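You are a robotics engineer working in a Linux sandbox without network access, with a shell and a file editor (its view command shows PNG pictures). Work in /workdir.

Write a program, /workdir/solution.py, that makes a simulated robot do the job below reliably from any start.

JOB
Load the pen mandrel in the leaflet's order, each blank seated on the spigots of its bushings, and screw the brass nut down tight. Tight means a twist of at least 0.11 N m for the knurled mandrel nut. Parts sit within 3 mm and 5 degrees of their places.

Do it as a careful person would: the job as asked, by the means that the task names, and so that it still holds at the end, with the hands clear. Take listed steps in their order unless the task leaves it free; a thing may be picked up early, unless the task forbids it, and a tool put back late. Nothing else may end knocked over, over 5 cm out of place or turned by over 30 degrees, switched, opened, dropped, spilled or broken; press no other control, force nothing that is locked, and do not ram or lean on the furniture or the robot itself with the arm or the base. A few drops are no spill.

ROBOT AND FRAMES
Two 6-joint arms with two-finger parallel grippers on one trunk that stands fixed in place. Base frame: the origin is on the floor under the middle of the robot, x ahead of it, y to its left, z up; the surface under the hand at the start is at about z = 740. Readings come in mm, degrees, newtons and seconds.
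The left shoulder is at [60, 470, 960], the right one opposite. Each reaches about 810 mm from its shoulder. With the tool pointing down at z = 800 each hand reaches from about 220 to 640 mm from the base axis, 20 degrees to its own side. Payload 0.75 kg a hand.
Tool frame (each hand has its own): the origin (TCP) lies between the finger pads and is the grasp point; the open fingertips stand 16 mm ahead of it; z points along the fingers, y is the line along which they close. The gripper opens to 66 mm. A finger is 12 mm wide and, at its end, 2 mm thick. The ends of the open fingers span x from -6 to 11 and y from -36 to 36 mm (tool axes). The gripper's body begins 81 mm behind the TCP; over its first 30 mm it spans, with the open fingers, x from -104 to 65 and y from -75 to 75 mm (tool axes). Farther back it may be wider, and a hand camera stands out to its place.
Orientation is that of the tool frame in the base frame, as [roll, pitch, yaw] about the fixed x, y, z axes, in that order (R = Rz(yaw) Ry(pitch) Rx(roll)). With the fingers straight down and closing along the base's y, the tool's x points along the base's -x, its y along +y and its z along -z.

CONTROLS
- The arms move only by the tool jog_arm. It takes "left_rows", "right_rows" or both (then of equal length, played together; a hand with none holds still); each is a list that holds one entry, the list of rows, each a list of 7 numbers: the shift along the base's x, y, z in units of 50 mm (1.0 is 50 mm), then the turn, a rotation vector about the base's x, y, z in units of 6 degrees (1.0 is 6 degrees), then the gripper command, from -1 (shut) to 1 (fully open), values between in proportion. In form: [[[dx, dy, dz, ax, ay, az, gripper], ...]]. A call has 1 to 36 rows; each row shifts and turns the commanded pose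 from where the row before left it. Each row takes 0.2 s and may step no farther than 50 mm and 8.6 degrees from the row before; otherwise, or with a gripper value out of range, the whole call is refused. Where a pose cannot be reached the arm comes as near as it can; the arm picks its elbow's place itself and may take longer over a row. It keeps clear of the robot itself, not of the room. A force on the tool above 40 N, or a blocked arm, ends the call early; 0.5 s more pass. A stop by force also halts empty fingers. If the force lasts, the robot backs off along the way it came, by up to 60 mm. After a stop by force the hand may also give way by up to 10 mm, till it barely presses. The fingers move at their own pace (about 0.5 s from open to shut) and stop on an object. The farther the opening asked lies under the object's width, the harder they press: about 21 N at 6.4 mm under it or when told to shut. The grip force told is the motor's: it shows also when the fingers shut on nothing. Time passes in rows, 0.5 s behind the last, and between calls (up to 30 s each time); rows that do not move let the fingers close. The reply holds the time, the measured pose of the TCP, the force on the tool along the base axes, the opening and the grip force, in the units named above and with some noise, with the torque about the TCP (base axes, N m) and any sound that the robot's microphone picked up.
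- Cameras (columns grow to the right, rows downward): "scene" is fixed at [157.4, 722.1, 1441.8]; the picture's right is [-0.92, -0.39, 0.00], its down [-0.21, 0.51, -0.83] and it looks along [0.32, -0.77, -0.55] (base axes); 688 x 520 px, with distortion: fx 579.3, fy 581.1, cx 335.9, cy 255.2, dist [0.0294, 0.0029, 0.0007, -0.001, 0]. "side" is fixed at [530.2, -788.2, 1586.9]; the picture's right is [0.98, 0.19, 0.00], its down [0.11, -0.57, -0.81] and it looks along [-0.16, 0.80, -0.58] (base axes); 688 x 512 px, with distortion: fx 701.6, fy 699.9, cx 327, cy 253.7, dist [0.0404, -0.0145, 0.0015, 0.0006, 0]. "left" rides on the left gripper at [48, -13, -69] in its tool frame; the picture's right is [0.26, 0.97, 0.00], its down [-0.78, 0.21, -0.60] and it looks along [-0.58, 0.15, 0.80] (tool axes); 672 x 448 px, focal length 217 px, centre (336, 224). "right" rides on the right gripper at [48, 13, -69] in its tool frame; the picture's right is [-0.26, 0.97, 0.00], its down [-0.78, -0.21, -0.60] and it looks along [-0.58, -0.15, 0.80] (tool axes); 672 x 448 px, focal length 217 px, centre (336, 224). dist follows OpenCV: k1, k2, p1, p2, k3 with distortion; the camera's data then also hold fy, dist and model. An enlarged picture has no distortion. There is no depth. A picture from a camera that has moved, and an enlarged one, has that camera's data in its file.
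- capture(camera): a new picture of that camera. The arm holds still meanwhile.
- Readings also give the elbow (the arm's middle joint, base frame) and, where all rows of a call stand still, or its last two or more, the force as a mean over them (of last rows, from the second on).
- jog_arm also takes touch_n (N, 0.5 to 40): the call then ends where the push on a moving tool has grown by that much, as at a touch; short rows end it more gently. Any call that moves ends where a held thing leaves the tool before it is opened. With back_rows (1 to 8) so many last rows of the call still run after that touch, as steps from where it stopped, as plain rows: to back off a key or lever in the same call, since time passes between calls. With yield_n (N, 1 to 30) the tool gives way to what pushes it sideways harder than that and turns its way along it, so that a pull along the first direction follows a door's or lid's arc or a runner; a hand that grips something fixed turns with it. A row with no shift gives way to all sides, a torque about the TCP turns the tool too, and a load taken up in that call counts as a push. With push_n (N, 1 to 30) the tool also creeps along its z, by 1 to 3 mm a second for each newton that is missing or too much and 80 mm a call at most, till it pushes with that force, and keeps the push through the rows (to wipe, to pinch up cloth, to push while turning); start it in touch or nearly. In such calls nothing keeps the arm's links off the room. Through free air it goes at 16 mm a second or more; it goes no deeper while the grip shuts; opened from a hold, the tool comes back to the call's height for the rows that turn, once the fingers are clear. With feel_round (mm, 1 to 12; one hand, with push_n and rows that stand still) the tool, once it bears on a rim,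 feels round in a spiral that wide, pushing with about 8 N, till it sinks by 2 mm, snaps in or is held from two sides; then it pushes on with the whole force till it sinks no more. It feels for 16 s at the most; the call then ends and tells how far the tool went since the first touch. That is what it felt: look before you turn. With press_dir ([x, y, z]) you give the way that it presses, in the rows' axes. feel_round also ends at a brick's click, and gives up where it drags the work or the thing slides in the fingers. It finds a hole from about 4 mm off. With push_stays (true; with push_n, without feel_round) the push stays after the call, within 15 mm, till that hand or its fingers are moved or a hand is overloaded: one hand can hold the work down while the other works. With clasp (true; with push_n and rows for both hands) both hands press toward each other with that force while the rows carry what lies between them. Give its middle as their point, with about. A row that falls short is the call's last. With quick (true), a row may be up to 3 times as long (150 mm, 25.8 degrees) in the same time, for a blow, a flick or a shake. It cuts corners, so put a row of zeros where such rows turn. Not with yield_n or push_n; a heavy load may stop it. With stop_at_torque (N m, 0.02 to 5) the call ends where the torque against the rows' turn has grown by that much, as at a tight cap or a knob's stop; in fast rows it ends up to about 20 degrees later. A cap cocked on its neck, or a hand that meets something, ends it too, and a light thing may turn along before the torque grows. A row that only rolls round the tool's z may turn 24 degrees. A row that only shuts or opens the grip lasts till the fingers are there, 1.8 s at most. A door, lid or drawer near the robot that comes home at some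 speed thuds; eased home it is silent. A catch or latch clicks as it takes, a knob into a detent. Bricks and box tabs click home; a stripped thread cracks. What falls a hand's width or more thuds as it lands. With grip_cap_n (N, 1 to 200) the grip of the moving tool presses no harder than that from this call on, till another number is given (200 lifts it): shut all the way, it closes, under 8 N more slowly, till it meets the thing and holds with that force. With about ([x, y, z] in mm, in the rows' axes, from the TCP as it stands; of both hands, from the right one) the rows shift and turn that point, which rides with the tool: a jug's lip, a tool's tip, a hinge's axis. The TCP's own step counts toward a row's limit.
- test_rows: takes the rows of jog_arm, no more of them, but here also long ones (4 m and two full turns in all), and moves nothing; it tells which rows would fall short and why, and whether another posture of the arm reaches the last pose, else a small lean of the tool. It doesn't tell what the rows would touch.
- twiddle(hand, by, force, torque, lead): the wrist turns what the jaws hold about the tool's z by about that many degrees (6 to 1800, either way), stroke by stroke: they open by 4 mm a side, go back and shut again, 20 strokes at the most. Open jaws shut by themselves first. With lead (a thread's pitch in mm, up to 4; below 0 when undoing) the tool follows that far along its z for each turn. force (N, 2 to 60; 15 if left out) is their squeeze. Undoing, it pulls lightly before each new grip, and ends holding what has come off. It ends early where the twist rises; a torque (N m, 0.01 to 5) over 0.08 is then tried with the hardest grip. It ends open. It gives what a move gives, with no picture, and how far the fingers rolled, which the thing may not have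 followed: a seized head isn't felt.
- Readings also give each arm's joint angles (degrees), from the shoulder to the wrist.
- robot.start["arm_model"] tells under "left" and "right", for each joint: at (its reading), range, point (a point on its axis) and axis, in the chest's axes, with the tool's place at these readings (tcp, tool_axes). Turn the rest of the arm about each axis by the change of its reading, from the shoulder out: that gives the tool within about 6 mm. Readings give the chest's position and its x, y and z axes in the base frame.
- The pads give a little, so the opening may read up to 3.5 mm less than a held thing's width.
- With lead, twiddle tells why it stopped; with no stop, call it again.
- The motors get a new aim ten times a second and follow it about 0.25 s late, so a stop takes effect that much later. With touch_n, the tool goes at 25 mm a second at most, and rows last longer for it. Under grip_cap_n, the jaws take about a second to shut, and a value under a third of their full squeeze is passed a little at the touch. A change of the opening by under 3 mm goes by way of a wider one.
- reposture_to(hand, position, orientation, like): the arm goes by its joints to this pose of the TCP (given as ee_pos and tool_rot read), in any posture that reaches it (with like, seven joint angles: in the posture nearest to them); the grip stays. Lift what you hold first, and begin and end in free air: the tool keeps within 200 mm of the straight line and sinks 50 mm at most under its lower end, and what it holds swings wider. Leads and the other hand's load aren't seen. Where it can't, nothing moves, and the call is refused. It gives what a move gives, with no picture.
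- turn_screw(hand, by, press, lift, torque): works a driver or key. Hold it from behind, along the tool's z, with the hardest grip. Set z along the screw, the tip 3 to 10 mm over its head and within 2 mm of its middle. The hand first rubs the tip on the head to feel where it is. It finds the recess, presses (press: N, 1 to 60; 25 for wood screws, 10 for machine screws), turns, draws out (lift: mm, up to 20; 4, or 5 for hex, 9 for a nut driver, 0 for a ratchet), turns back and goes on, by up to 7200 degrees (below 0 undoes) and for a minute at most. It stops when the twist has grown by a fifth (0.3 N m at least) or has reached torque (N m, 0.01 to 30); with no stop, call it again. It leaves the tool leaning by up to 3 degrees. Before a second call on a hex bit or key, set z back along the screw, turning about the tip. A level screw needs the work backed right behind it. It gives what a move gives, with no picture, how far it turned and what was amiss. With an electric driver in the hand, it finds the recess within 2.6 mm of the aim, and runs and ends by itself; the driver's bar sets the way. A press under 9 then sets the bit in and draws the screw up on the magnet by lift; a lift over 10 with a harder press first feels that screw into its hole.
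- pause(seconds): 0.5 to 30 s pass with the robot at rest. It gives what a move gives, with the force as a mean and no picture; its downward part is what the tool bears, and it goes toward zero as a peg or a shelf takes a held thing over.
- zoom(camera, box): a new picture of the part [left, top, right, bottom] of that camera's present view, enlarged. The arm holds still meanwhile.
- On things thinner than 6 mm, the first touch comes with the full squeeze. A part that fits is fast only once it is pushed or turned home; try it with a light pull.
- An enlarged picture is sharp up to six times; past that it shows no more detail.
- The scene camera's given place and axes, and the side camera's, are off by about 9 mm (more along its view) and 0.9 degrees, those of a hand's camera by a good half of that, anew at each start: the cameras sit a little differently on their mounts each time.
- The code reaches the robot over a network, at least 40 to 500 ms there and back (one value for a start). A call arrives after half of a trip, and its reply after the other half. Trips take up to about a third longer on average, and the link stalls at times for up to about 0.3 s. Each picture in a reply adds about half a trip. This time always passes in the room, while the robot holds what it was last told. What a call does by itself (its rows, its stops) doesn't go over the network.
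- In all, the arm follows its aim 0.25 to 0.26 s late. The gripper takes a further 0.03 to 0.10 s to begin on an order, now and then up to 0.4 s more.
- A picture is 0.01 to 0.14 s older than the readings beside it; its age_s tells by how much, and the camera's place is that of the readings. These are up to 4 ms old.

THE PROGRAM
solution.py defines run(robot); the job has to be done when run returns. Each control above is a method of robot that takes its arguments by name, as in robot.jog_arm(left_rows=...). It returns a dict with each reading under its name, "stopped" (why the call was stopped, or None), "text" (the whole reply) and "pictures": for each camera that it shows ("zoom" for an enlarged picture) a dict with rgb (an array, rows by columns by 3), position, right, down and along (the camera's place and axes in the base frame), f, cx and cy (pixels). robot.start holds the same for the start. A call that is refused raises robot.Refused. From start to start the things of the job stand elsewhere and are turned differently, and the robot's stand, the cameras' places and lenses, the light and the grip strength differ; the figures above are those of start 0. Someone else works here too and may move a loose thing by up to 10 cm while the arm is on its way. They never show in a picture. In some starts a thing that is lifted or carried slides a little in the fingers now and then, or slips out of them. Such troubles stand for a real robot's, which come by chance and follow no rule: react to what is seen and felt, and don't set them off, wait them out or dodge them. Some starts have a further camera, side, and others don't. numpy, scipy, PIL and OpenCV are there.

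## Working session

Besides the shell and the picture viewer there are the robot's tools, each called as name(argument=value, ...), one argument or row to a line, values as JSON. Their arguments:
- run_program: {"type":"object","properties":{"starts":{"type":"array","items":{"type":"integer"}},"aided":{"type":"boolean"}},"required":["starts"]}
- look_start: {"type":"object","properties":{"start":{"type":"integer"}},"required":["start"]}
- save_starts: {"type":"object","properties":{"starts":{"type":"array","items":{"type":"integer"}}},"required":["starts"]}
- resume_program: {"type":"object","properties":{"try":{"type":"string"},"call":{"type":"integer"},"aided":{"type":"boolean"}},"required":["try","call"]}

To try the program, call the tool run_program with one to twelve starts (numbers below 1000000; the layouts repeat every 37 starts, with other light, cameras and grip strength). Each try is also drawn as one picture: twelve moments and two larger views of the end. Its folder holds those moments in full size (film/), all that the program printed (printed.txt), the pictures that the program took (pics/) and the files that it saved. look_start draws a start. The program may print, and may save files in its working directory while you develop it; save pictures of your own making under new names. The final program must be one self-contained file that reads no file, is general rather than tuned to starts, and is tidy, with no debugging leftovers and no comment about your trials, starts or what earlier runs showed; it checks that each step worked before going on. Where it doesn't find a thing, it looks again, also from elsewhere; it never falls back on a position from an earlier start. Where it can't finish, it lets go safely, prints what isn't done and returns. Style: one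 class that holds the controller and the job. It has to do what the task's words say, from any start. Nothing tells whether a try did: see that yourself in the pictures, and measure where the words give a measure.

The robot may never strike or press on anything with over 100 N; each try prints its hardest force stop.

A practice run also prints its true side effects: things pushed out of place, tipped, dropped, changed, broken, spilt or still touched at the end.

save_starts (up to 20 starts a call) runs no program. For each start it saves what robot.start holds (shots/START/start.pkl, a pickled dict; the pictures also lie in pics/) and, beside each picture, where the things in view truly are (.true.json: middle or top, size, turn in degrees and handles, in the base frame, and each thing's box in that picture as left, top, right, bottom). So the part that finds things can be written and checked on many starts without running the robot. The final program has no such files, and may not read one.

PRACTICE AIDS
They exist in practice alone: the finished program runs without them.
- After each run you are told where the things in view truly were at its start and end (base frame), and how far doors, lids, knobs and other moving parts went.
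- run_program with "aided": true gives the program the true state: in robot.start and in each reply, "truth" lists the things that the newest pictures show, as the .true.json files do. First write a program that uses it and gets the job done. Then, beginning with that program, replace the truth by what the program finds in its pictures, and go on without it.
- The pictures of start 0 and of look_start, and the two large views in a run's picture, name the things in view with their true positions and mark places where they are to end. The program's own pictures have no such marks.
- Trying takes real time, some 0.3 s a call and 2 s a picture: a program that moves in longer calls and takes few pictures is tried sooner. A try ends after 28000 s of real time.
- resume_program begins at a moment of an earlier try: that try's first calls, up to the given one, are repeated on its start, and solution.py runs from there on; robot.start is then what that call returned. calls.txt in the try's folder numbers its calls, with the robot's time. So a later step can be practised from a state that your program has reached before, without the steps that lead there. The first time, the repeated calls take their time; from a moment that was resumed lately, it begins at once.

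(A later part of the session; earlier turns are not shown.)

```bash
cd /workdir && cat src/70_stock.py src/75_plan.py
```

```text
    # ---------------------------------------------------------------- taking stock

    def stations(self, hand):
        """The joint angles from which a hand looks over the table, somewhat other ones for each further survey."""
        change = min(len(self.surveys), 1) * np.r_[18 * level(140 * len(self.surveys))[:2], 10, 0, 0]
        poses = [(self.station(hand, pose + change), self.station(hand, pose)) for pose in SURVEY]
        return [usual if varied is None else varied for varied, usual in poses]

    def survey(self):
        """Looks over the whole table with both hands, and finds the mandrel, the loose parts and all else."""
        views = []
        for hand in HANDS:
            self.park(OTHER[hand])
            self.set_opening(hand, FULL_OPEN)
            for joints in self.stations(hand):
                self.travel(hand, joints)
                views.append(self.capture(hand))
        if not self.mandrel and self.calibrate(views) > 0.15:
            raise RuntimeError("the pictures of the table do not agree")
        self.chart(views)
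        self.take_stock(self.blobs(views))
        self.surveys.append(len(self.loaded))

    def chart(self, views):
        for view in views:
            view.layers = self.colours(view)
        self.relief, self.off_table = self.heights(views), self.ground(4 * np.argwhere(~self.table_top(views)[::4, ::4]))
        self.boards = [board for board in self.rectangles(self.votes(views, "wood", TABLE + BOARD[2])[0], BOARD, 4)
                       if board.score > 0.66]
        if not self.mandrel:
            plate = self.rectangles(self.votes(views, "plate", TABLE + PLATE[2])[0], PLATE, 1)[0]
            plate.collar = plate.place + COLLAR_TOP * Z
            plate.tip, plate.seen = plate.collar + ROD_LENGTH * Z, False
            self.mandrel = plate
        self.loose = []
        self.note_clutter()

    def note_clutter(self):
        """Turns the map of heights into points, but for the things whose shape is known."""
        ground, relief = self.ground(np.stack(np.indices(MAP_CELLS), -1)), self.relief.copy()
        for thing in [self.mandrel, *self.boards]:
            relief[(np.abs((ground - thing.place) @ thing.axes)[..., :2] < np.divide(thing.size[:2], 2) + 8).all(-1)] = 0
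        for part in self.loose:
            for along in np.linspace(part.shape.low, part.shape.high, 4):
                relief[norm((ground - part.place - along * part.axes[:, 2])[..., :2]) < part.shape.radius + 10] = 0
        relief = cv2.morphologyEx(relief, cv2.MORPH_OPEN, np.ones((4, 4)))[::3, ::3]
        lower = cv2.erode(relief, np.ones((3, 3)))
        self.clutter = np.vstack([ground[::3, ::3][(relief > height - 4) & (lower <= height + 4)] + height * Z
                                  for height in range(8, 280, 8)])

    def sights(self, camera, places):
        """How good a camera's view of each of these places is; nought where something is in the way."""
        rays = unit(camera.place - places)
        steps = places[:, None] + rays[:, None] * np.arange(30, 280, 6)[:, None]
        cells = np.clip((steps[..., :2] - MAP_CORNER) / CELL, 0, np.subtract(MAP_CELLS, 1)).astype(int)
        blocked = (steps[..., 2] < TABLE + cv2.dilate(self.relief, np.ones((5, 5)))[cells[..., 0], cells[..., 1]]).any(1)
        by_rod = (norm((steps - self.mandrel.tip)[..., :2]) < (20 if self.loaded else 14)) & (steps[..., 2] < self.mandrel.tip[2] + 10)
        blocked |= by_rod.any(1) & (norm((places - self.mandrel.tip)[:, :2]) > 5)
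        free = self.framed(camera, self.project(camera, places), 40) & ~self.behind_fingers(camera, places, 7)
        slant = np.exp(-((angle(rays, Z) - 30) / 25) ** 2)
        return free * np.where(blocked, 0.1, 1) * slant * (300 / norm(camera.place - places)) ** 2

    def inspect(self, places, spans):
        """Enlarged pictures of each place, from two of the survey's poses that lie well apart."""
        stations = [(hand, joints) for hand in HANDS[::-1] for joints in self.stations(hand)]
        cameras = [self.camera_at(hand, *self.forward(hand, joints)) for hand, joints in stations]
        merit = np.array([self.sights(camera, places) for camera in cameras])
        rays = np.array([camera.place - places for camera in cameras])
        first = merit.argmax(0)
        second = (merit * np.minimum(angle(rays, rays[first, range(len(places))]), 40) ** 2).argmax(0)
        views = [[] for _ in places]
        for number, (hand, joints) in enumerate(stations):
            wanted = np.flatnonzero((first == number) | (second == number))
            if len(wanted):
                self.travel(hand, joints)
            for i in wanted:
                views[i].append(self.zoom(hand, places[i], spans[i]))
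        return views

    @staticmethod
    def postures(shape, tilts):
        """The ways in which a part can rest with its axis so far from the vertical."""
        return [turn(Z * heading) @ turn(Y * tilt) for tilt in tilts if shape.sided or tilt <= 90
                for heading in range(0, (90 if shape.square else 1) if tilt % 180 == 0 else
                                     180 if tilt == 90 and not shape.sided else 360, 15)]

    def support(self, place):
        """The height of the table, board or plate under a place."""
        return TABLE + max([thing.size[2] for thing in [self.mandrel, *self.boards] if (
            np.abs((place - thing.place) @ thing.axes)[:2] < np.divide(thing.size[:2], 2) + 2).all()], default=0)

    def identify(self, blob, views):
        """The best fits of the kinds of part that have the blob's colour: standing or lying, else askew."""
        found = []
        for groups in ([(0,), (180,), (90,)], [(25, 45, 65, 115, 135, 155)]):
            for (kind, shape), tilts in product(SHAPES.items(), groups):
                if shape.colour != blob.colour or not self.postures(shape, tilts) or kind == "washer" and tilts[0] > 30:
                    continue
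                part = self.find(shape, blob.place, self.postures(shape, tilts), views, max(0.7 * shape.high, 10),
                                 keep=2, tilt=8)
                part.kind, part.gap = kind, self.skin(part)[:, 2].min() - self.support(part.place)
                part.clear = blob.strength > 0.58
                part.merit = part.score - 0.1 * min((part.gap / 6) ** 2, 1 if part.gap > 0 else 4)
                found.append(part)
            if max(part.score for part in found) > 0.52 or blob.strength < 0.55:
                break
        return found

    def examine(self, blobs):
        """What each blob may be by its enlarged pictures, the likeliest first. Measures the mandrel on the way."""
        mandrel = self.mandrel
        views = self.inspect(np.array([blob.place for blob in blobs] + [mandrel.collar] * (not mandrel.seen)),
                             [50 if blob.colour == "grey" else 80 for blob in blobs] + [60])
        if not mandrel.seen:
            foot = self.find(ROD_FOOT, mandrel.collar, [UPRIGHT], views[-1], 10)
            mandrel.collar, mandrel.tip, mandrel.seen = foot.place, foot.place + ROD_LENGTH * Z, True
        return [sorted(self.identify(blob, views.pop(0)), key=lambda part: -part.merit) for blob in blobs]

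    def take_stock(self, blobs):
        """Tells the parts among the clearest blobs; if some are missing, goes on to fainter ones and poorer fits."""
        mandrel = self.mandrel
        screws = mandrel.place + np.array(list(product((-25, 25), (-35, 35), [0]))) @ mandrel.axes.T
        blobs = [blob for blob in blobs if norm((blob.place - mandrel.collar)[:2]) > 18
                 and norm((blob.place - screws)[:, :2]).min() > 5 and blob.place[0] < 690 and abs(blob.place[1]) < 440]
        missing, things = [kind for kind, _ in ORDER[len(self.loaded):]], []
        for batch, slack in ((blobs[:len(missing) + 2], 0), (blobs[len(missing) + 2:len(missing) + 10], 0.12)):
            if not missing:
                break
            things += self.examine(batch) if batch else []
            things = [fits for i, fits in enumerate(things) if all(
                norm(fits[0].place - other.place) > 9 for other in self.loose + [thing[0] for thing in things[:i]])]
            table = [[next((part for part in fits if part.kind == kind and part.merit > 0.38 - slack * part.clear), None)
                      for kind in missing] for fits in things]
            merits = np.array([[part.merit if part else 0 for part in row] for row in table]).reshape(-1, len(missing))
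            for row, column in zip(*optimize.linear_sum_assignment(merits, maximize=True)):
                if table[row][column]:
                    self.loose.append(self.upright(table[row][column]))
                    missing.remove(self.loose[-1].kind)
        self.note_clutter()

    # ---------------------------------------------------------------- planning

    def bare_rod(self):
        """The length of rod that the loaded parts leave free."""
        return ROD_LENGTH - sum(np.ptp(shape.stack) for _, shape in ORDER[:len(self.loaded)])

    def seat(self):
        """Where the middle of the next part belongs."""
        return self.mandrel.tip - Z * (self.bare_rod() + ORDER[len(self.loaded)][1].stack[0])

    def rod_end(self):
        """The shape of the rod's end about its tip, with the topmost part once that comes near."""
        bare = self.bare_rod()
        profile = [(ROD_RADIUS, -depth) for depth in (min(bare, 45), THREAD) if depth <= bare] + [(2.9, -1.5), (2, 0)]
        if bare < 20:
            top = self.loaded[-1].shape
            profile = [*(top.profile - [0, top.high + bare]), *profile]
        return solid(profile)

    def on_rod(self, height):
        return np.r_[self.mandrel.tip[:2], height]

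    @staticmethod
    def strain(joints):
        """How near these joint angles come to their limits, a stretched arm or a straight wrist."""
        room = np.minimum(joints - JOINT_RANGE[:, 0], JOINT_RANGE[:, 1] - joints)
        return np.sum(np.maximum(1 - room / [20, 10, 25, 60, 25, 50], 0) ** 2)

    @staticmethod
    def upright(part):
        """The part with a tilt of a few degrees, which is the fit's own error, taken out."""
        axis = part.axes[:, 2]
        for rest in (Z, -Z, unit(axis * [1, 1, 0])):
            if angle(axis, rest) < 6 and rest.any():
                part.axes = swing(axis, rest) @ part.axes
        return part

    @staticmethod
    def grip_height(shape):
        return max(np.mean(shape.grip), shape.grip[1] - 10)

    @staticmethod
    def fingertips(held):
        return np.array(list(product((-3, 7.5), (-held.width / 2 - 4, held.width / 2 + 4), [16])))

    def grasp(self, part, heading, lean, roll=0):
        """The tool's pose round a part, counted as if the part stood upright; rolled, the fingers take its ends."""
        shape, axis = part.shape, part.axes[:, 2]
        frame = part.axes if shape.square else turn(Z * heading_of(axis) * (abs(axis[2]) < 0.999)) @ turn(
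            Y * angle(axis, Z))
        axes = frame @ attitude(heading, lean) @ turn(Z * roll)
        place = part.place + axis * (0 if roll else self.grip_height(shape)) - axes @ PAD
        floor = self.skin(part)[:, 2].min() + (2 if shape.high > 5 else -3)
        lowest = (place + self.fingertips(self.in_tool(part, place, axes)) @ axes.T)[:, 2].min()
        return place + Z * max(floor - lowest, 0), axes

    @staticmethod
    def in_tool(part, place, axes):
        """A part as the fingers hold it when they shut on it from this pose."""
        endwise = abs(axes[:, 1] @ part.axes[:, 2]) > 0.7
        return Record(kind=part.kind, shape=part.shape, place=(part.place - place) @ axes * [1, 0, 1], endwise=endwise,
                      axes=axes.T @ part.axes, width=2 * (part.shape.high if endwise else part.shape.radius))

    def approach(self, hand, place, axes):
        """The joint angles on the way up from a pose, or None where the arm does not reach them."""
        path = [self.inverse(hand, place + Z * height, axes) for height in (0, APPROACH / 2, APPROACH)]
        return path if all(joints is not None for joints in path) and np.ptp(path, axis=0).max() < 60 else None

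    def grasps(self, part, shape, loading):
        """The ways to take a part that is to stand in this shape, for loading or only to move it, the easiest first."""
        flips = [UPRIGHT, turn(X * 180)]
        if shape.sided:
            flips = flips[shape is not part.shape:][:1]
        ways = list(product(range(0, 360, 90 if shape.square else 15), LOADING_LEANS if loading else ALL_LEANS, [0]))
        if not loading:
            ways += product(range(0, 360, 10), [90], (-90, 90))
        options = []
        for flip, way in product(flips, ways):
            meant = Record(kind=part.kind, shape=shape, place=part.place, axes=part.axes @ flip)
            place, axes = self.grasp(meant, *way)
            slant = angle(axes[:, 2], -Z)
            if slant > STEEPEST + 1 or abs(axes[2, 1]) > 0.2:
                continue
            held = self.in_tool(meant, place, axes)
            for hand in HANDS:
                path = self.approach(hand, place, axes)
                if path:
                    cost = max(map(self.strain, path)) + 0.02 * max(slant - 35, 0) + 0.5 * (axes[2, 0] > 0.1)
                    options.append(Record(hand=hand, way=way, part=meant, source=part, held=held, path=path, cost=cost,
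                                          key=(hand, way if held.endwise else way[1]), spot=None, shift=None))
        return sorted(options, key=cost_of)

    def crowding(self, option, cloud):
        """Chooses the fingers' opening for a path. Returns a cost for the least gap, endless where they would hit."""
        choices = []
        for spare, risk in ((16, 0), (9, 1)):
            opening = min(option.held.width + spare, FULL_OPEN)
            gap = min(self.clearance(option.hand, joints, opening, cloud) for joints in option.path)
            choices.append((risk + 4 * max(1 - gap / 10, 0) ** 2 + 10 * (gap < 2) if gap > -1 else np.inf, opening))
            if gap > 5:
                break
        cost, option.opening = min(choices)
        return cost

    def stances(self, hand, held, heights):
        """The ways to hold a part upright over the rod, with its middle at each of these heights."""
        base = swing(held.axes[:, 2], Z)
        base = turn(Z * (heading_of(self.mandrel.axes[:, 0]) - heading_of(base @ held.axes[:, 0]))) @ base
        for heading in range(0, 360, 10):
            axes = turn(Z * heading) @ base
            path = [self.inverse(hand, self.on_rod(height) - axes @ held.place, axes) for height in heights]
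            if all(joints is not None for joints in path) and np.ptp(path, axis=0).max() < 90:
                yield Record(axes=axes, path=path, cost=max(map(self.strain, path)) + 0.05 * abs(path[0][3]) / 45
                             + 1.5 * (held.shape.square and heading % 90 > 0))

    def stance(self, hand, held):
        """The best way to put a held part on the rod, and how far down the hand can go with it; or None."""
        shape, seat = held.shape, self.seat()
        entry = self.mandrel.tip[2] - shape.low
        options = sorted(self.stances(hand, held, [entry + HOVER, entry, seat[2]]), key=cost_of)[:4]
        cloud = self.obstacles(seat)
        for option in options:
            option.depth = entry
            for height in [*np.arange(entry - 6, seat[2] + 2, -6), seat[2] + 2, seat[2]]:
                joints = self.inverse(hand, self.on_rod(height) - option.axes @ (held.place * [1, 0, 1]), option.axes)
                if joints is None or min(self.clearance(hand, joints, held.width + more, cloud)
                                         for more in (0, 16)) < 3:
                    break
                option.depth = height
            fall = option.depth - seat[2]
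            option.cost += fall / 60 + 6 * (shape.square and fall > 3) if option.depth < entry - 5 else np.inf
            option.cost += max(angle(option.axes[:, 2], -Z) - 50 * (held.kind != "nut"), 0) / 20
            if held.kind == "nut":
                option.cost += 3 - len(self.orbit(hand, seat, *self.forward(hand, option.path[1]), -1, 90)) / 6
        return min((option for option in options if option.cost < np.inf), key=cost_of, default=None)

    def plan(self, part, shape, stances, cloud):
        """The best grasp of a part with which the same hand can load it; its cost is endless if there is none."""
        best = Record(cost=np.inf)
        for option in self.grasps(part, shape, loading=True):
            if option.key not in stances:
                stances[option.key] = self.stance(option.hand, option.held)
            option.cost += stances[option.key].cost if stances[option.key] else np.inf
            if option.cost < best.cost:
                option.cost += self.crowding(option, cloud)
                best = min(best, option, key=cost_of)
        return best

    def free_spots(self, hand, cloud):
        """A few clear places on the table that this hand reaches, and the one nearest to the rod reaches well."""
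        loader = min(HANDS, key=lambda hand: norm(self.shoulder(hand) - self.mandrel.tip))
        grid = np.array(list(product(range(240, 540, 15), range(-360, 361, 15), [TABLE])), float)
        gaps = spatial.KDTree(cloud[:, :2]).query(grid[:, :2])[0]
        gaps = np.minimum(gaps, spatial.KDTree(self.off_table).query(grid)[0] - 20)
        own, other = (norm((grid - self.shoulder(hand))[:, :2]) for hand in (hand, loader))
        costs = np.maximum([(own - 540) / 60, (np.abs(other - 450) - 60) / 30, (75 - gaps) / 15], 0).sum(0)
        costs += norm(grid - self.mandrel.tip) / 1000 + np.where(gaps < 32, np.inf, 0)
        spots = []
        for spot in grid[np.argsort(costs)][np.sort(costs) < 9]:
            if len(spots) < 5 and all(norm(spot - other) > 40 for other in spots):
                spots.append(spot)
        return spots

    def set_downs(self, take, spots):
        """The ways to set a part down that was taken so, standing or lying, at one of these spots."""
        held = take.held
        upward = held.axes[:, 0 if held.endwise else 2]
        lean = np.degrees(np.arctan2(-upward[0], -upward[2]))
        for tilt, spot, heading in product((0, 90, -90, 180, -180), spots, range(0, 360, 30)):
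            if abs(lean - tilt) < STEEPEST + 11:
                axes = attitude(heading, np.clip(lean - tilt, -STEEPEST, STEEPEST))
                lowest = np.vstack([self.skin(held), self.fingertips(held)]) @ axes[2]
                path = self.approach(take.hand, spot - axes @ held.place * [1, 1, 0] - Z * lowest.min(), axes)
                if path:
                    part = Record(kind=held.kind, shape=held.shape, place=spot,
                                  axes=attitude(heading, lean - tilt) @ held.axes)
                    part.place = spot + Z * (TABLE - self.skin(part)[:, 2].min())
                    yield Record(hand=take.hand, held=held, take=take, part=part, path=path,
                                 key=(*spot, *np.round(part.axes[:, 2], 1)),
                                 cost=take.cost + max(map(self.strain, path)) + 0.5 * (part.axes[2, 2] < 0.9))

    def relay(self, part, shape, stances):
        """The best grasp with which to set a part down elsewhere or otherwise, so that it can be loaded from there."""
        cloud, takes = self.obstacles(without=part), {}
        for take in self.grasps(part, shape, loading=False):
            rival = takes.get(take.key, Record(cost=np.inf))
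            if take.cost < rival.cost:
                take.cost += self.crowding(take, cloud)
                takes[take.key] = min(rival, take, key=cost_of)
        spots = {hand: self.free_spots(hand, self.obstacles()) for hand in HANDS}
        options = [option for take in takes.values() if take.cost < np.inf
                   for option in self.set_downs(take, spots[take.hand])]
        best, onward = Record(cost=np.inf), {}
        for option in sorted(options, key=cost_of):
            if option.cost + onward.get(option.key, 0) < best.cost and (option.key in onward or len(onward) < 25):
                option.cost += self.crowding(option, cloud)
                if option.key not in onward and option.cost < best.cost:
                    onward[option.key] = min(self.plan(option.part, shape, stances, cloud).cost, 30)
                option.cost += onward.get(option.key, np.inf)
                best = min(best, option, key=cost_of)
        if best.cost < np.inf:
            best.take.spot, best.take.cost = best, best.cost + RELAY_COST
        return getattr(best, "take", best)

    def top(self, part):
        return np.r_[part.place[:2], self.skin(part)[:, 2].max()]

    def drag(self, part):
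        """The best way to draw a hemmed-in part into the open, with the shut fingertips pressed on its top."""
        cloud, best = self.obstacles(part.place, without=part), Record(cost=np.inf)
        beside = spatial.KDTree(cloud[cloud[:, 2] > self.support(part.place) + 3, :2])
        shift = max((DRAG * level(way) for way in range(0, 360, 15)),
                    key=lambda shift: beside.query(part.place[:2] + np.outer([0.3, 1], shift[:2]))[0].sum()
                    + 20 * (self.support(part.place + 1.3 * shift) == self.support(part.place)))
        for hand, heading, lean in product(HANDS, range(0, 360, 15), (-40, -25, 25, 40)):
            axes, point = attitude(heading, lean), PAD + [5 * np.sign(lean), 0, 6]
            paths = [self.approach(hand, self.top(part) + way - axes @ point, axes) for way in (0, shift)]
            if all(paths) and (gap := min(self.clearance(hand, q, 0, cloud) for q in paths[0] + paths[1])) > 1:
                option = Record(hand=hand, part=part, path=paths[0], axes=axes, point=point, shift=shift,
                                cost=14 + max(map(self.strain, paths[0])) + max(1 - gap / 10, 0) + (lean < 0))
                best = min(best, option, key=cost_of)
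        return best

    def choose(self):
        """The best next move toward loading the next part.

        What stands close to the rod is moved away before the stack hems it in, and so is a neighbour in the way.
        """
        for part in self.loose:
            if norm((part.place - self.mandrel.tip)[:2]) < 38:
                best = min(self.relay(part, part.shape, {}), self.drag(part), key=cost_of)
                if best.cost < np.inf:
                    return best
        (kind, shape), stances = ORDER[len(self.loaded)], {}
        parts = [part for part in self.loose if part.kind == kind]
        best = min((self.plan(part, shape, stances, self.obstacles(part.place, without=part)) for part in parts),
                   key=cost_of)
        if best.cost > RELAY_COST + 0.5:
            best = min(best, *(self.relay(part, shape, stances) for part in parts), key=cost_of)
        gaps = [min(norm(other.place - part.place) for part in parts) for other in self.loose]
        for gap, other in sorted(zip(gaps, self.loose), key=lambda pair: pair[0]):
            if best.cost > 12 and other.kind != kind and gap < (45 if best.cost < np.inf else 110):
                best = min(best, self.relay(other, other.shape, {}), key=cost_of)
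        if best.cost == np.inf:
            best = min(map(self.drag, parts), key=cost_of)
        if best.cost == np.inf:
            raise RuntimeError(f"the {kind} lies where neither hand can take it")
        return best
```

```bash
cd /workdir && cat src/80_handle.py src/85_nut.py
```

```text
    # ---------------------------------------------------------------- picking and loading

    def look_at(self, hand, part):
        return self.zoom(hand, part.place, 2.4 * max(part.shape.radius, part.shape.high) + 14)

    def refit(self, part, views, reach):
        """Updates a resting part's pose from close views."""
        found = self.find(part.shape, part.place, [part.axes], views, reach, tilt=3, shift=4, prior=part.place)
        if found.score < 0.35:
            raise RuntimeError(f"the {part.kind} is no longer where it was seen")
        part.place, part.axes = found.place, found.axes
        return self.upright(part)

    def pick(self, option):
        """Takes a part with the planned grasp, closing in on it by sight."""
        hand, part = option.hand, option.part
        self.opening[hand] = option.opening
        self.travel(hand, option.path[-1])
        views = []
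        for height in (18, 0):
            views.append(self.look_at(hand, part))
            self.refit(part, views, 10)
            place, axes = self.grasp(part, *option.way)
            if self.glide(hand, PAD, place + axes @ PAD + height * Z, axes, step=5 if height else 3,
                          within=2.5 if height else 1.2) > 5.5:
                raise RuntimeError(f"the fingers met something on their way down to the {part.kind}")
        self.loose = [other for other in self.loose if other is not option.source]
        self.grip(hand, part)
        self.glide(hand, PAD, self.where(hand) + 24 * Z, axes, step=5, within=3)
        self.rise(hand, APPROACH - 24)

    def draw_out(self, option):
        """Presses the shut fingertips on a part and draws it along."""
        hand, part, point, views = option.hand, option.part, option.point, []
        self.opening[hand] = 0
        self.travel(hand, option.path[-1])
        for height in (18, 4):
            views.append(self.look_at(hand, part))
            self.refit(part, views, 10)
            self.glide(hand, point, self.top(part) + height * Z, option.axes, step=4, within=1.2)
        self.land(hand, point, self.top(part) - 7 * Z, option.axes)
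        start = self.where(hand, point) - 1.5 * Z
        for share in np.minimum(np.arange(1, 10) / 7, 1):
            self.nudge(hand, point, start + share * option.shift, option.axes, care=0.1)
        self.rise(hand, APPROACH)
        part.place = part.place + option.shift
        self.refit(part, [self.look_at(hand, part)], 10)

    def grip(self, hand, part):
        self.held[hand] = self.in_tool(part, *self.pose(hand))
        self.set_opening(hand, 0)
        self.check_grip(hand)

    def gripping(self, hand):
        return self.held[hand] and -4 < self.reading[hand + "_width"] - self.held[hand].width < 2

    def check_grip(self, hand):
        if not self.gripping(hand):
            raise RuntimeError(f"the {self.held[hand].kind} is not properly in the fingers")

    def let_go(self, hand):
        held, self.held[hand] = self.held[hand], None
        self.set_opening(hand, max(held.width, self.reading[hand + "_width"]) + 16)

    def set_down(self, option):
        """Lowers the held part onto a free spot of the table until it bears, and leaves it there."""
        hand = option.hand
        self.travel(hand, option.path[-1])
        self.check_grip(hand)
        place, axes = self.forward(hand, option.path[0])
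        self.glide(hand, PAD, place + axes @ PAD + 8 * Z, axes, step=6, within=3)
        self.land(hand, PAD, place + axes @ PAD - 7 * Z, axes)
        self.let_go(hand)
        self.loose.append(option.part)
        self.rise(hand, APPROACH)

    def look_in_hand(self, hand):
        """Measures how the held part sits in the fingers."""
        self.check_grip(hand)
        held, (place, axes) = self.held[hand], self.pose(hand)
        part = Record(shape=held.shape, place=place + axes @ held.place, axes=axes @ held.axes)
        view = self.look_at(hand, part)
        postures = [turn(axes[:, 1] * tilt) @ part.axes for tilt in (0, -10, 10)]
        found = self.find(held.shape, part.place, postures, [view], 6, keep=7, peaks=2, tilt=4, shift=3, prior=part.place)
        if found.score < 0.3:
            raise RuntimeError(f"the {held.kind} cannot be made out in the fingers")
        held.place, held.axes = (found.place - place) @ axes, axes.T @ found.axes
        return found

    def line_up(self, hand):
        """Holds the part upright just over the rod's tip, and measures both from there."""
        held, mandrel = self.held[hand], self.mandrel
        for _ in range(3):
            stance = self.stance(hand, held)
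            if not stance:
                raise RuntimeError(f"the {held.kind} cannot be put on the rod as it is held")
            self.travel(hand, stance.path[0])
            if angle(self.look_in_hand(hand).axes[:, 2], Z) < 5:
                break
        sightings = []
        self.see_tip(hand, sightings)
        ray = unit(self.camera_at(hand, *self.pose(hand)).place - mandrel.tip - HOVER * Z * 0.7)
        gap = np.clip(5 + (held.shape.radius + 3) * ray[2] / norm(ray[:2]), 7, HOVER - 12)
        self.glide(hand, self.mouth(held), mandrel.tip + gap * Z, self.plumb(hand), step=4, within=1.2)
        self.see_tip(hand, sightings)
        if not sightings:
            raise RuntimeError("the rod's tip cannot be made out")
        self.look_in_hand(hand)
        return stance

    def see_tip(self, hand, sightings):
        """Adds a picture of the rod's tip to these sightings if it shows the tip, and measures that from all of them."""
        shape, tip = self.rod_end(), self.mandrel.tip
        view = self.zoom(hand, tip - 7 * Z, 30)
        found = self.find(shape, tip, [UPRIGHT], [view], 9, keep=8, peaks=8, shift=3, prior=tip)
        if found.score > 0.4 and norm(found.place - tip) < (5 if sightings else 11):
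            sightings.append((found.place, view))
            places, views = zip(*sightings)
            self.mandrel.tip = self.fit(shape, places, UPRIGHT, views, shift=3, prior=tip).place

    @staticmethod
    def mouth(held):
        """The lower mouth of a held part's bore, in the tool's frame."""
        return held.place + held.shape.low * held.axes[:, 2]

    def plumb(self, hand):
        """The tool's axes, turned just so far that the held part stands upright."""
        axes = self.pose(hand)[1]
        return swing(axes @ self.held[hand].axes[:, 2], Z) @ axes

    def feel_down(self, hand, rim, depth):
        """Lowers the held part's mouth so far past a rim; where it lands on the rim, tries a little to the side."""
        mouth, axes = self.mouth(self.held[hand]), self.plumb(hand)
        for attempt in range(12):
            aim = rim + 0.7 * np.sqrt(attempt) * level(137.5 * attempt)
            self.glide(hand, mouth, aim + 2.5 * Z, axes, within=0.9, patience=5)
            if self.land(hand, mouth, aim - (depth + 2) * Z, axes) < 2:
                return True
        return False

    def withdraw(self, hand):
        """Lifts the open fingers clear of the rod."""
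        self.rise(hand, self.mandrel.tip[2] + 32 - self.where(hand)[2])

    def thread_on(self, hand):
        """Gets the held part onto the rod and into its place."""
        for _ in range(2):
            stance = self.line_up(hand)
            if self.feel_down(hand, self.mandrel.tip, 6):
                return self.slide_down(hand, stance)
        raise RuntimeError(f"the {self.held[hand].kind} does not go onto the rod")

    def slide_down(self, hand, stance):
        """Takes the held part down the rod as far as the hand can go, easing it on where it catches, and lets go."""
        held, seat = self.held[hand], self.seat()
        mouth, fall = self.mouth(held), max(stance.depth - seat[2], 0)
        end = np.r_[(seat if held.shape.square else self.where(hand, mouth))[:2], seat[2] + held.shape.low + fall]
        for _ in range(3):
            if self.glide(hand, mouth, end + (3 if fall > 8 else 10) * Z, self.plumb(hand), 9, 3, patience=4) < 5:
                break
            self.feel_down(hand, self.on_rod(self.where(hand, mouth)[2]), 3)
        if fall <= 8:
            self.feel_down(hand, end + SPIGOT * Z, SPIGOT - 2.5)
        self.let_go(hand)
        if not self.settle(hand):
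            raise RuntimeError(f"the {held.kind} is not seen on the rod")

    def seen_on_rod(self, hand, near):
        """The next part, if the hand's camera sees it on the rod near this place."""
        kind, shape = ORDER[len(self.loaded)]
        view = self.look_at(hand, Record(shape=shape, place=near))
        showing = solid(shape.profile[shape.profile[:, 1] >= shape.stack[0]], shape.bore, shape.square)
        part = self.find(showing, near, self.postures(shape, [0]), [view], 9, tilt=3, shift=(1.5, 1.5, 8), prior=near)
        part.kind, part.shape = kind, shape
        if part.score > 0.4 and norm((part.place - near)[:2]) < 5 and part.place[2] > self.seat()[2] - 5:
            return part
        return None

    def settle(self, hand):
        """Checks that the next part is on the rod, and eases it in where it rests on a spigot."""
        seat = self.seat()
        for _ in range(3):
            part = self.seen_on_rod(hand, seat + 2 * Z)
            if not part or part.place[2] < seat[2] + 4:
                self.withdraw(hand)
                self.loaded += [part] if part else []
                return bool(part)
            axes, point = self.pose(hand)[1], part.place + self.grip_height(part.shape) * Z
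            joints = self.inverse(hand, point - axes @ PAD - SPIGOT * Z, axes)
            if joints is None or self.clearance(hand, joints, 2 * part.shape.radius, self.obstacles(seat)) < 1:
                break
            self.glide(hand, PAD, point, axes, step=5, within=1.5)
            self.grip(hand, part)
            self.feel_down(hand, seat + (part.shape.low + SPIGOT) * Z, SPIGOT - 2.5)
            self.let_go(hand)
        raise RuntimeError(f"the {part.kind} does not go down into its seat")

    # ---------------------------------------------------------------- the nut

    def orbit(self, hand, centre, place, axes, way, limit=330, strain=0.5):
        """The joint angles, five degrees apart, as far as the tool can go round an upright axis from a pose."""
        path = [self.inverse(hand, place, axes, JOINT_RANGE + [-4, 4])]
        while path[0] is not None and 5 * len(path) <= limit:
            about = turn(Z * way * 5 * len(path))
            joints = self.inverse(hand, centre + about @ (place - centre), about @ axes)
            if (joints is None or np.abs(joints - path[-1]).max() > 14
                    or self.strain(joints) > max(strain, self.strain(path[-1]))
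                    or self.clearance(hand, joints, FULL_OPEN, self.clutter) < 15):
                break
            path.append(joints)
        return path[1:]

    def wind(self, hand, path, **options):
        """Plays a path with each joint led by its friction band. Tells whether a torque ended it."""
        steps = np.diff([self.joints(hand), *path], axis=0)
        return self.play(hand, np.reshape(path, (-1, 6)) + FRICTION * np.clip(steps / 0.3, -1, 1), **options)

    def set_nut_on(self, hand):
        """Feels for the height of the rod's end beside the nut's hole, then lets the nut drop onto it."""
        self.line_up(hand)
        tip, mouth, axes = self.mandrel.tip, self.mouth(self.held[hand]), self.plumb(hand)
        beside = tip + 4.5 * axes[:, 1]
        self.glide(hand, mouth, beside + 3 * Z, axes, within=0.9)
        self.land(hand, mouth, beside - 6 * Z, axes)
        rim = self.on_rod(np.clip(self.where(hand, mouth)[2], tip[2] - 1.5, tip[2] + 2))
        self.glide(hand, mouth, self.where(hand, mouth) + 3 * Z, axes, within=2)
        if not self.feel_down(hand, rim, 1.8):
            raise RuntimeError("the nut does not go onto the rod")
        self.land(hand, mouth, self.where(hand, mouth) - 5 * Z, axes)

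    def start_nut(self, hand):
        """Gives the nut its first turn, and lets go of it once it resists a light pull. Returns its place."""
        held = self.held[hand]
        for _ in range(3):
            self.set_nut_on(hand)
            place, axes = self.pose(hand)
            self.wind(hand, self.orbit(hand, self.where(hand, self.mouth(held)), place - 7 * Z, axes, -1, 120),
                      stop_at_torque=TIGHT)
            middle = self.where(hand, held.place)
            if self.glide(hand, held.place, middle + 7 * Z, self.pose(hand)[1], step=3, patience=3) > 3.5:
                self.let_go(hand)
                self.withdraw(hand)
                return middle
            self.rise(hand, 25)
        raise RuntimeError("the nut does not take the thread")

    def sweep(self, middle):
        """The hand, and the tool's axes at the start of a stroke, with which the nut is turned best."""
        options, place = [], middle + NUT_GRIP * Z
        for hand, lean in product(HANDS, range(0, 41, 8)):
            axes = attitude(heading_of(place - self.shoulder(hand)), lean)
            joints = self.inverse(hand, place + 4 * Z, axes)
            if joints is not None and self.strain(joints) < 0.3:
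                back, forth = (5 * len(self.orbit(hand, place, place + 4 * Z, axes, way, 150, strain))
                               for way, strain in ((1, 0.3), (-1, 0.5)))
                options.append(((back + forth) * (1 - lean / 80), hand, turn(Z * max(back - 5, 0)) @ axes))
        merit, hand, axes = max(options, key=lambda option: option[0], default=(0, None, None))
        if merit < 15:
            raise RuntimeError("neither hand can turn the nut")
        return hand, axes

    def see_nut(self, hand, near):
        nut = self.seen_on_rod(hand, near)
        if not nut:
            raise RuntimeError("the nut is not seen on the rod")
        return nut

    def stroke(self, hand, nut, start):
        """Grips the nut, turns it as far as the arm or the torque allows and goes back. Tells how far it turned."""
        self.glide(hand, np.zeros(3), nut.place + NUT_GRIP * Z, start, step=4, within=1.3)
        place, axes = self.pose(hand)
        if norm(place - nut.place - NUT_GRIP * Z) > 5:
            return 0, False
        if abs(self.set_opening(hand, 0) - 2 * nut.shape.radius + 1) > 2.5:
            raise RuntimeError("the fingers did not shut on the nut")
        (place, axes), gripped = self.pose(hand), self.joints(hand)
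        path = self.orbit(hand, nut.place, place - 1.5 * Z, axes, -1)
        tight = self.wind(hand, path, stop_at_torque=TIGHT)
        turned = (10 - heading_of((self.pose(hand)[1] @ axes.T)[:, 0])) % 360 - 10
        if tight:
            self.play(hand, self.orbit(hand, nut.place, *self.pose(hand), -1, 10), pace=0.25)
        self.set_opening(hand, 2 * nut.shape.radius + 20)
        self.take_up_slack(hand)
        self.wind(hand, path[:int(turned / 5) + 1][::-1] + [gripped])
        self.take_up_slack(hand)
        return turned, tight

    def screw_down(self, place):
        """Runs the nut down until it is home and three fresh grips in a row meet the torque at once."""
        hand, start = self.sweep(place)
        self.opening[hand] = 2 * SHAPES["nut"].radius + 20
        self.travel(hand, self.inverse(hand, place + (NUT_GRIP + 25) * Z, start, JOINT_RANGE + [-12, 12]))
        nut, total, firm = self.see_nut(hand, place), 0, 0
        while firm < 3:
            if total > 360 * THREAD / PITCH:
                raise RuntimeError("the nut does not get tight")
            turned, tight = self.stroke(hand, nut, start)
            nut, total = self.see_nut(hand, nut.place), total + max(turned, 45)
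            firm = (firm + 1) * (tight and turned < 35 and nut.place[2] < self.seat()[2] + 3.5)
        self.loaded.append(nut)
        self.withdraw(hand)

    # ---------------------------------------------------------------- the job

    def advance(self):
        """Takes the next part one step: onto the rod, or to a place from where it can get there."""
        wanted = [kind for kind, _ in ORDER[len(self.loaded):]]
        kind = wanted[0]
        if sum(part.kind == kind for part in self.loose) < wanted.count(kind) and len(self.loaded) not in self.surveys:
            self.survey()
        if not any(part.kind == kind for part in self.loose):
            raise RuntimeError(f"the {kind} is nowhere to be seen")
        option = self.choose()
        if option.shift is not None:
            return self.draw_out(option)
        self.pick(option)
        if option.spot:
            self.set_down(option.spot)
        elif kind == "nut":
            self.screw_down(self.start_nut(option.hand))
        else:
            self.thread_on(option.hand)

    def free_hand(self, hand):
        """Leaves what the hand holds on the rod or on a free spot of the table, and lifts the hand."""
        held, tip = self.held[hand], self.mandrel.tip
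        mouth = self.where(hand, self.mouth(held) if held else PAD)
        at_rod = norm((mouth - tip)[:2]) < 15 and mouth[2] < tip[2] + 20
        carrying = self.gripping(hand) and not (at_rod and mouth[2] < tip[2] - 2)
        if not carrying:
            self.held[hand] = None
            self.set_opening(hand, max(self.opening[hand], self.reading[hand + "_width"] + 16, 30))
        self.rise(hand, max((tip[2] + 32 if at_rod else TABLE + 90) - mouth[2], 0))
        if carrying:
            cloud = self.obstacles()
            options = self.set_downs(Record(hand=hand, held=held, cost=0), self.free_spots(hand, cloud))
            options = sorted(options, key=cost_of)[:20]
            if not options:
                raise RuntimeError(f"there is no free spot for the {held.kind}")
            self.set_down(min(options, key=lambda option: option.cost + self.crowding(option, cloud)))

    def check_rod(self):
        """Looks whether the next part has got onto the rod, and if so sees it into its place."""
        kind, shape = ORDER[len(self.loaded)]
        part, options = Record(kind=kind, shape=shape, place=self.seat(), axes=UPRIGHT), []
        for hand, lean in product(HANDS, (15, 30, 40)):
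            stance = self.stance(hand, self.in_tool(part, *self.grasp(part, 0, lean)))
            options += [(stance.cost - lean / 20, hand, stance)] if stance else []
        if not options:
            return False
        _, hand, stance = min(options, key=lambda option: option[0])
        self.opening[hand] = 2 * shape.radius + 26
        self.travel(hand, stance.path[0])
        if kind == "nut":
            nut = self.seen_on_rod(hand, self.mandrel.tip + 2 * Z)
            return nut and self.screw_down(nut.place) is None
        caught = self.seen_on_rod(hand, self.mandrel.tip - (THREAD + shape.low) * Z)
        if caught and caught.place[2] > self.seat()[2] + SPIGOT + 3:
            self.glide(hand, PAD, caught.place + self.grip_height(shape) * Z, stance.axes, step=5, within=1.5)
            self.grip(hand, caught)
            self.slide_down(hand, stance)
            return True
        way = stance.depth + 12 - (self.mandrel.tip[2] - shape.low + HOVER)
        self.glide(hand, PAD, self.on_rod(self.where(hand)[2] + way), stance.axes, step=9, within=3)
        return self.settle(hand)

    def recover(self):
        """Finds out how things stand after a trouble."""
        if self.mandrel:
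            for hand in HANDS:
                self.free_hand(hand)
        if len(self.loaded) < len(ORDER) and not (self.surveys and self.check_rod()):
            self.survey()

    def work(self):
        step, troubles = self.advance, 0
        for _ in range(MOST_STEPS):
            try:
                step()
                step = self.advance
            except Exception as trouble:
                print(f"Trouble: {trouble}.")
                step, troubles = self.recover, troubles + 1
            if len(self.loaded) == len(ORDER) or troubles == MOST_TROUBLES:
                break
        for hand in HANDS:
            try:
                if self.mandrel:
                    self.free_hand(hand)
                self.park(hand)
            except Exception as trouble:
                print(f"The {hand} hand could not be cleared away: {trouble}.")
        missing = [kind for kind, _ in ORDER[len(self.loaded):]]
        print("Not in place: " + ", ".join(missing) + "." if missing else "The mandrel is loaded and the nut is tight.")


def run(robot):
    MandrelLoader(robot).work()
```

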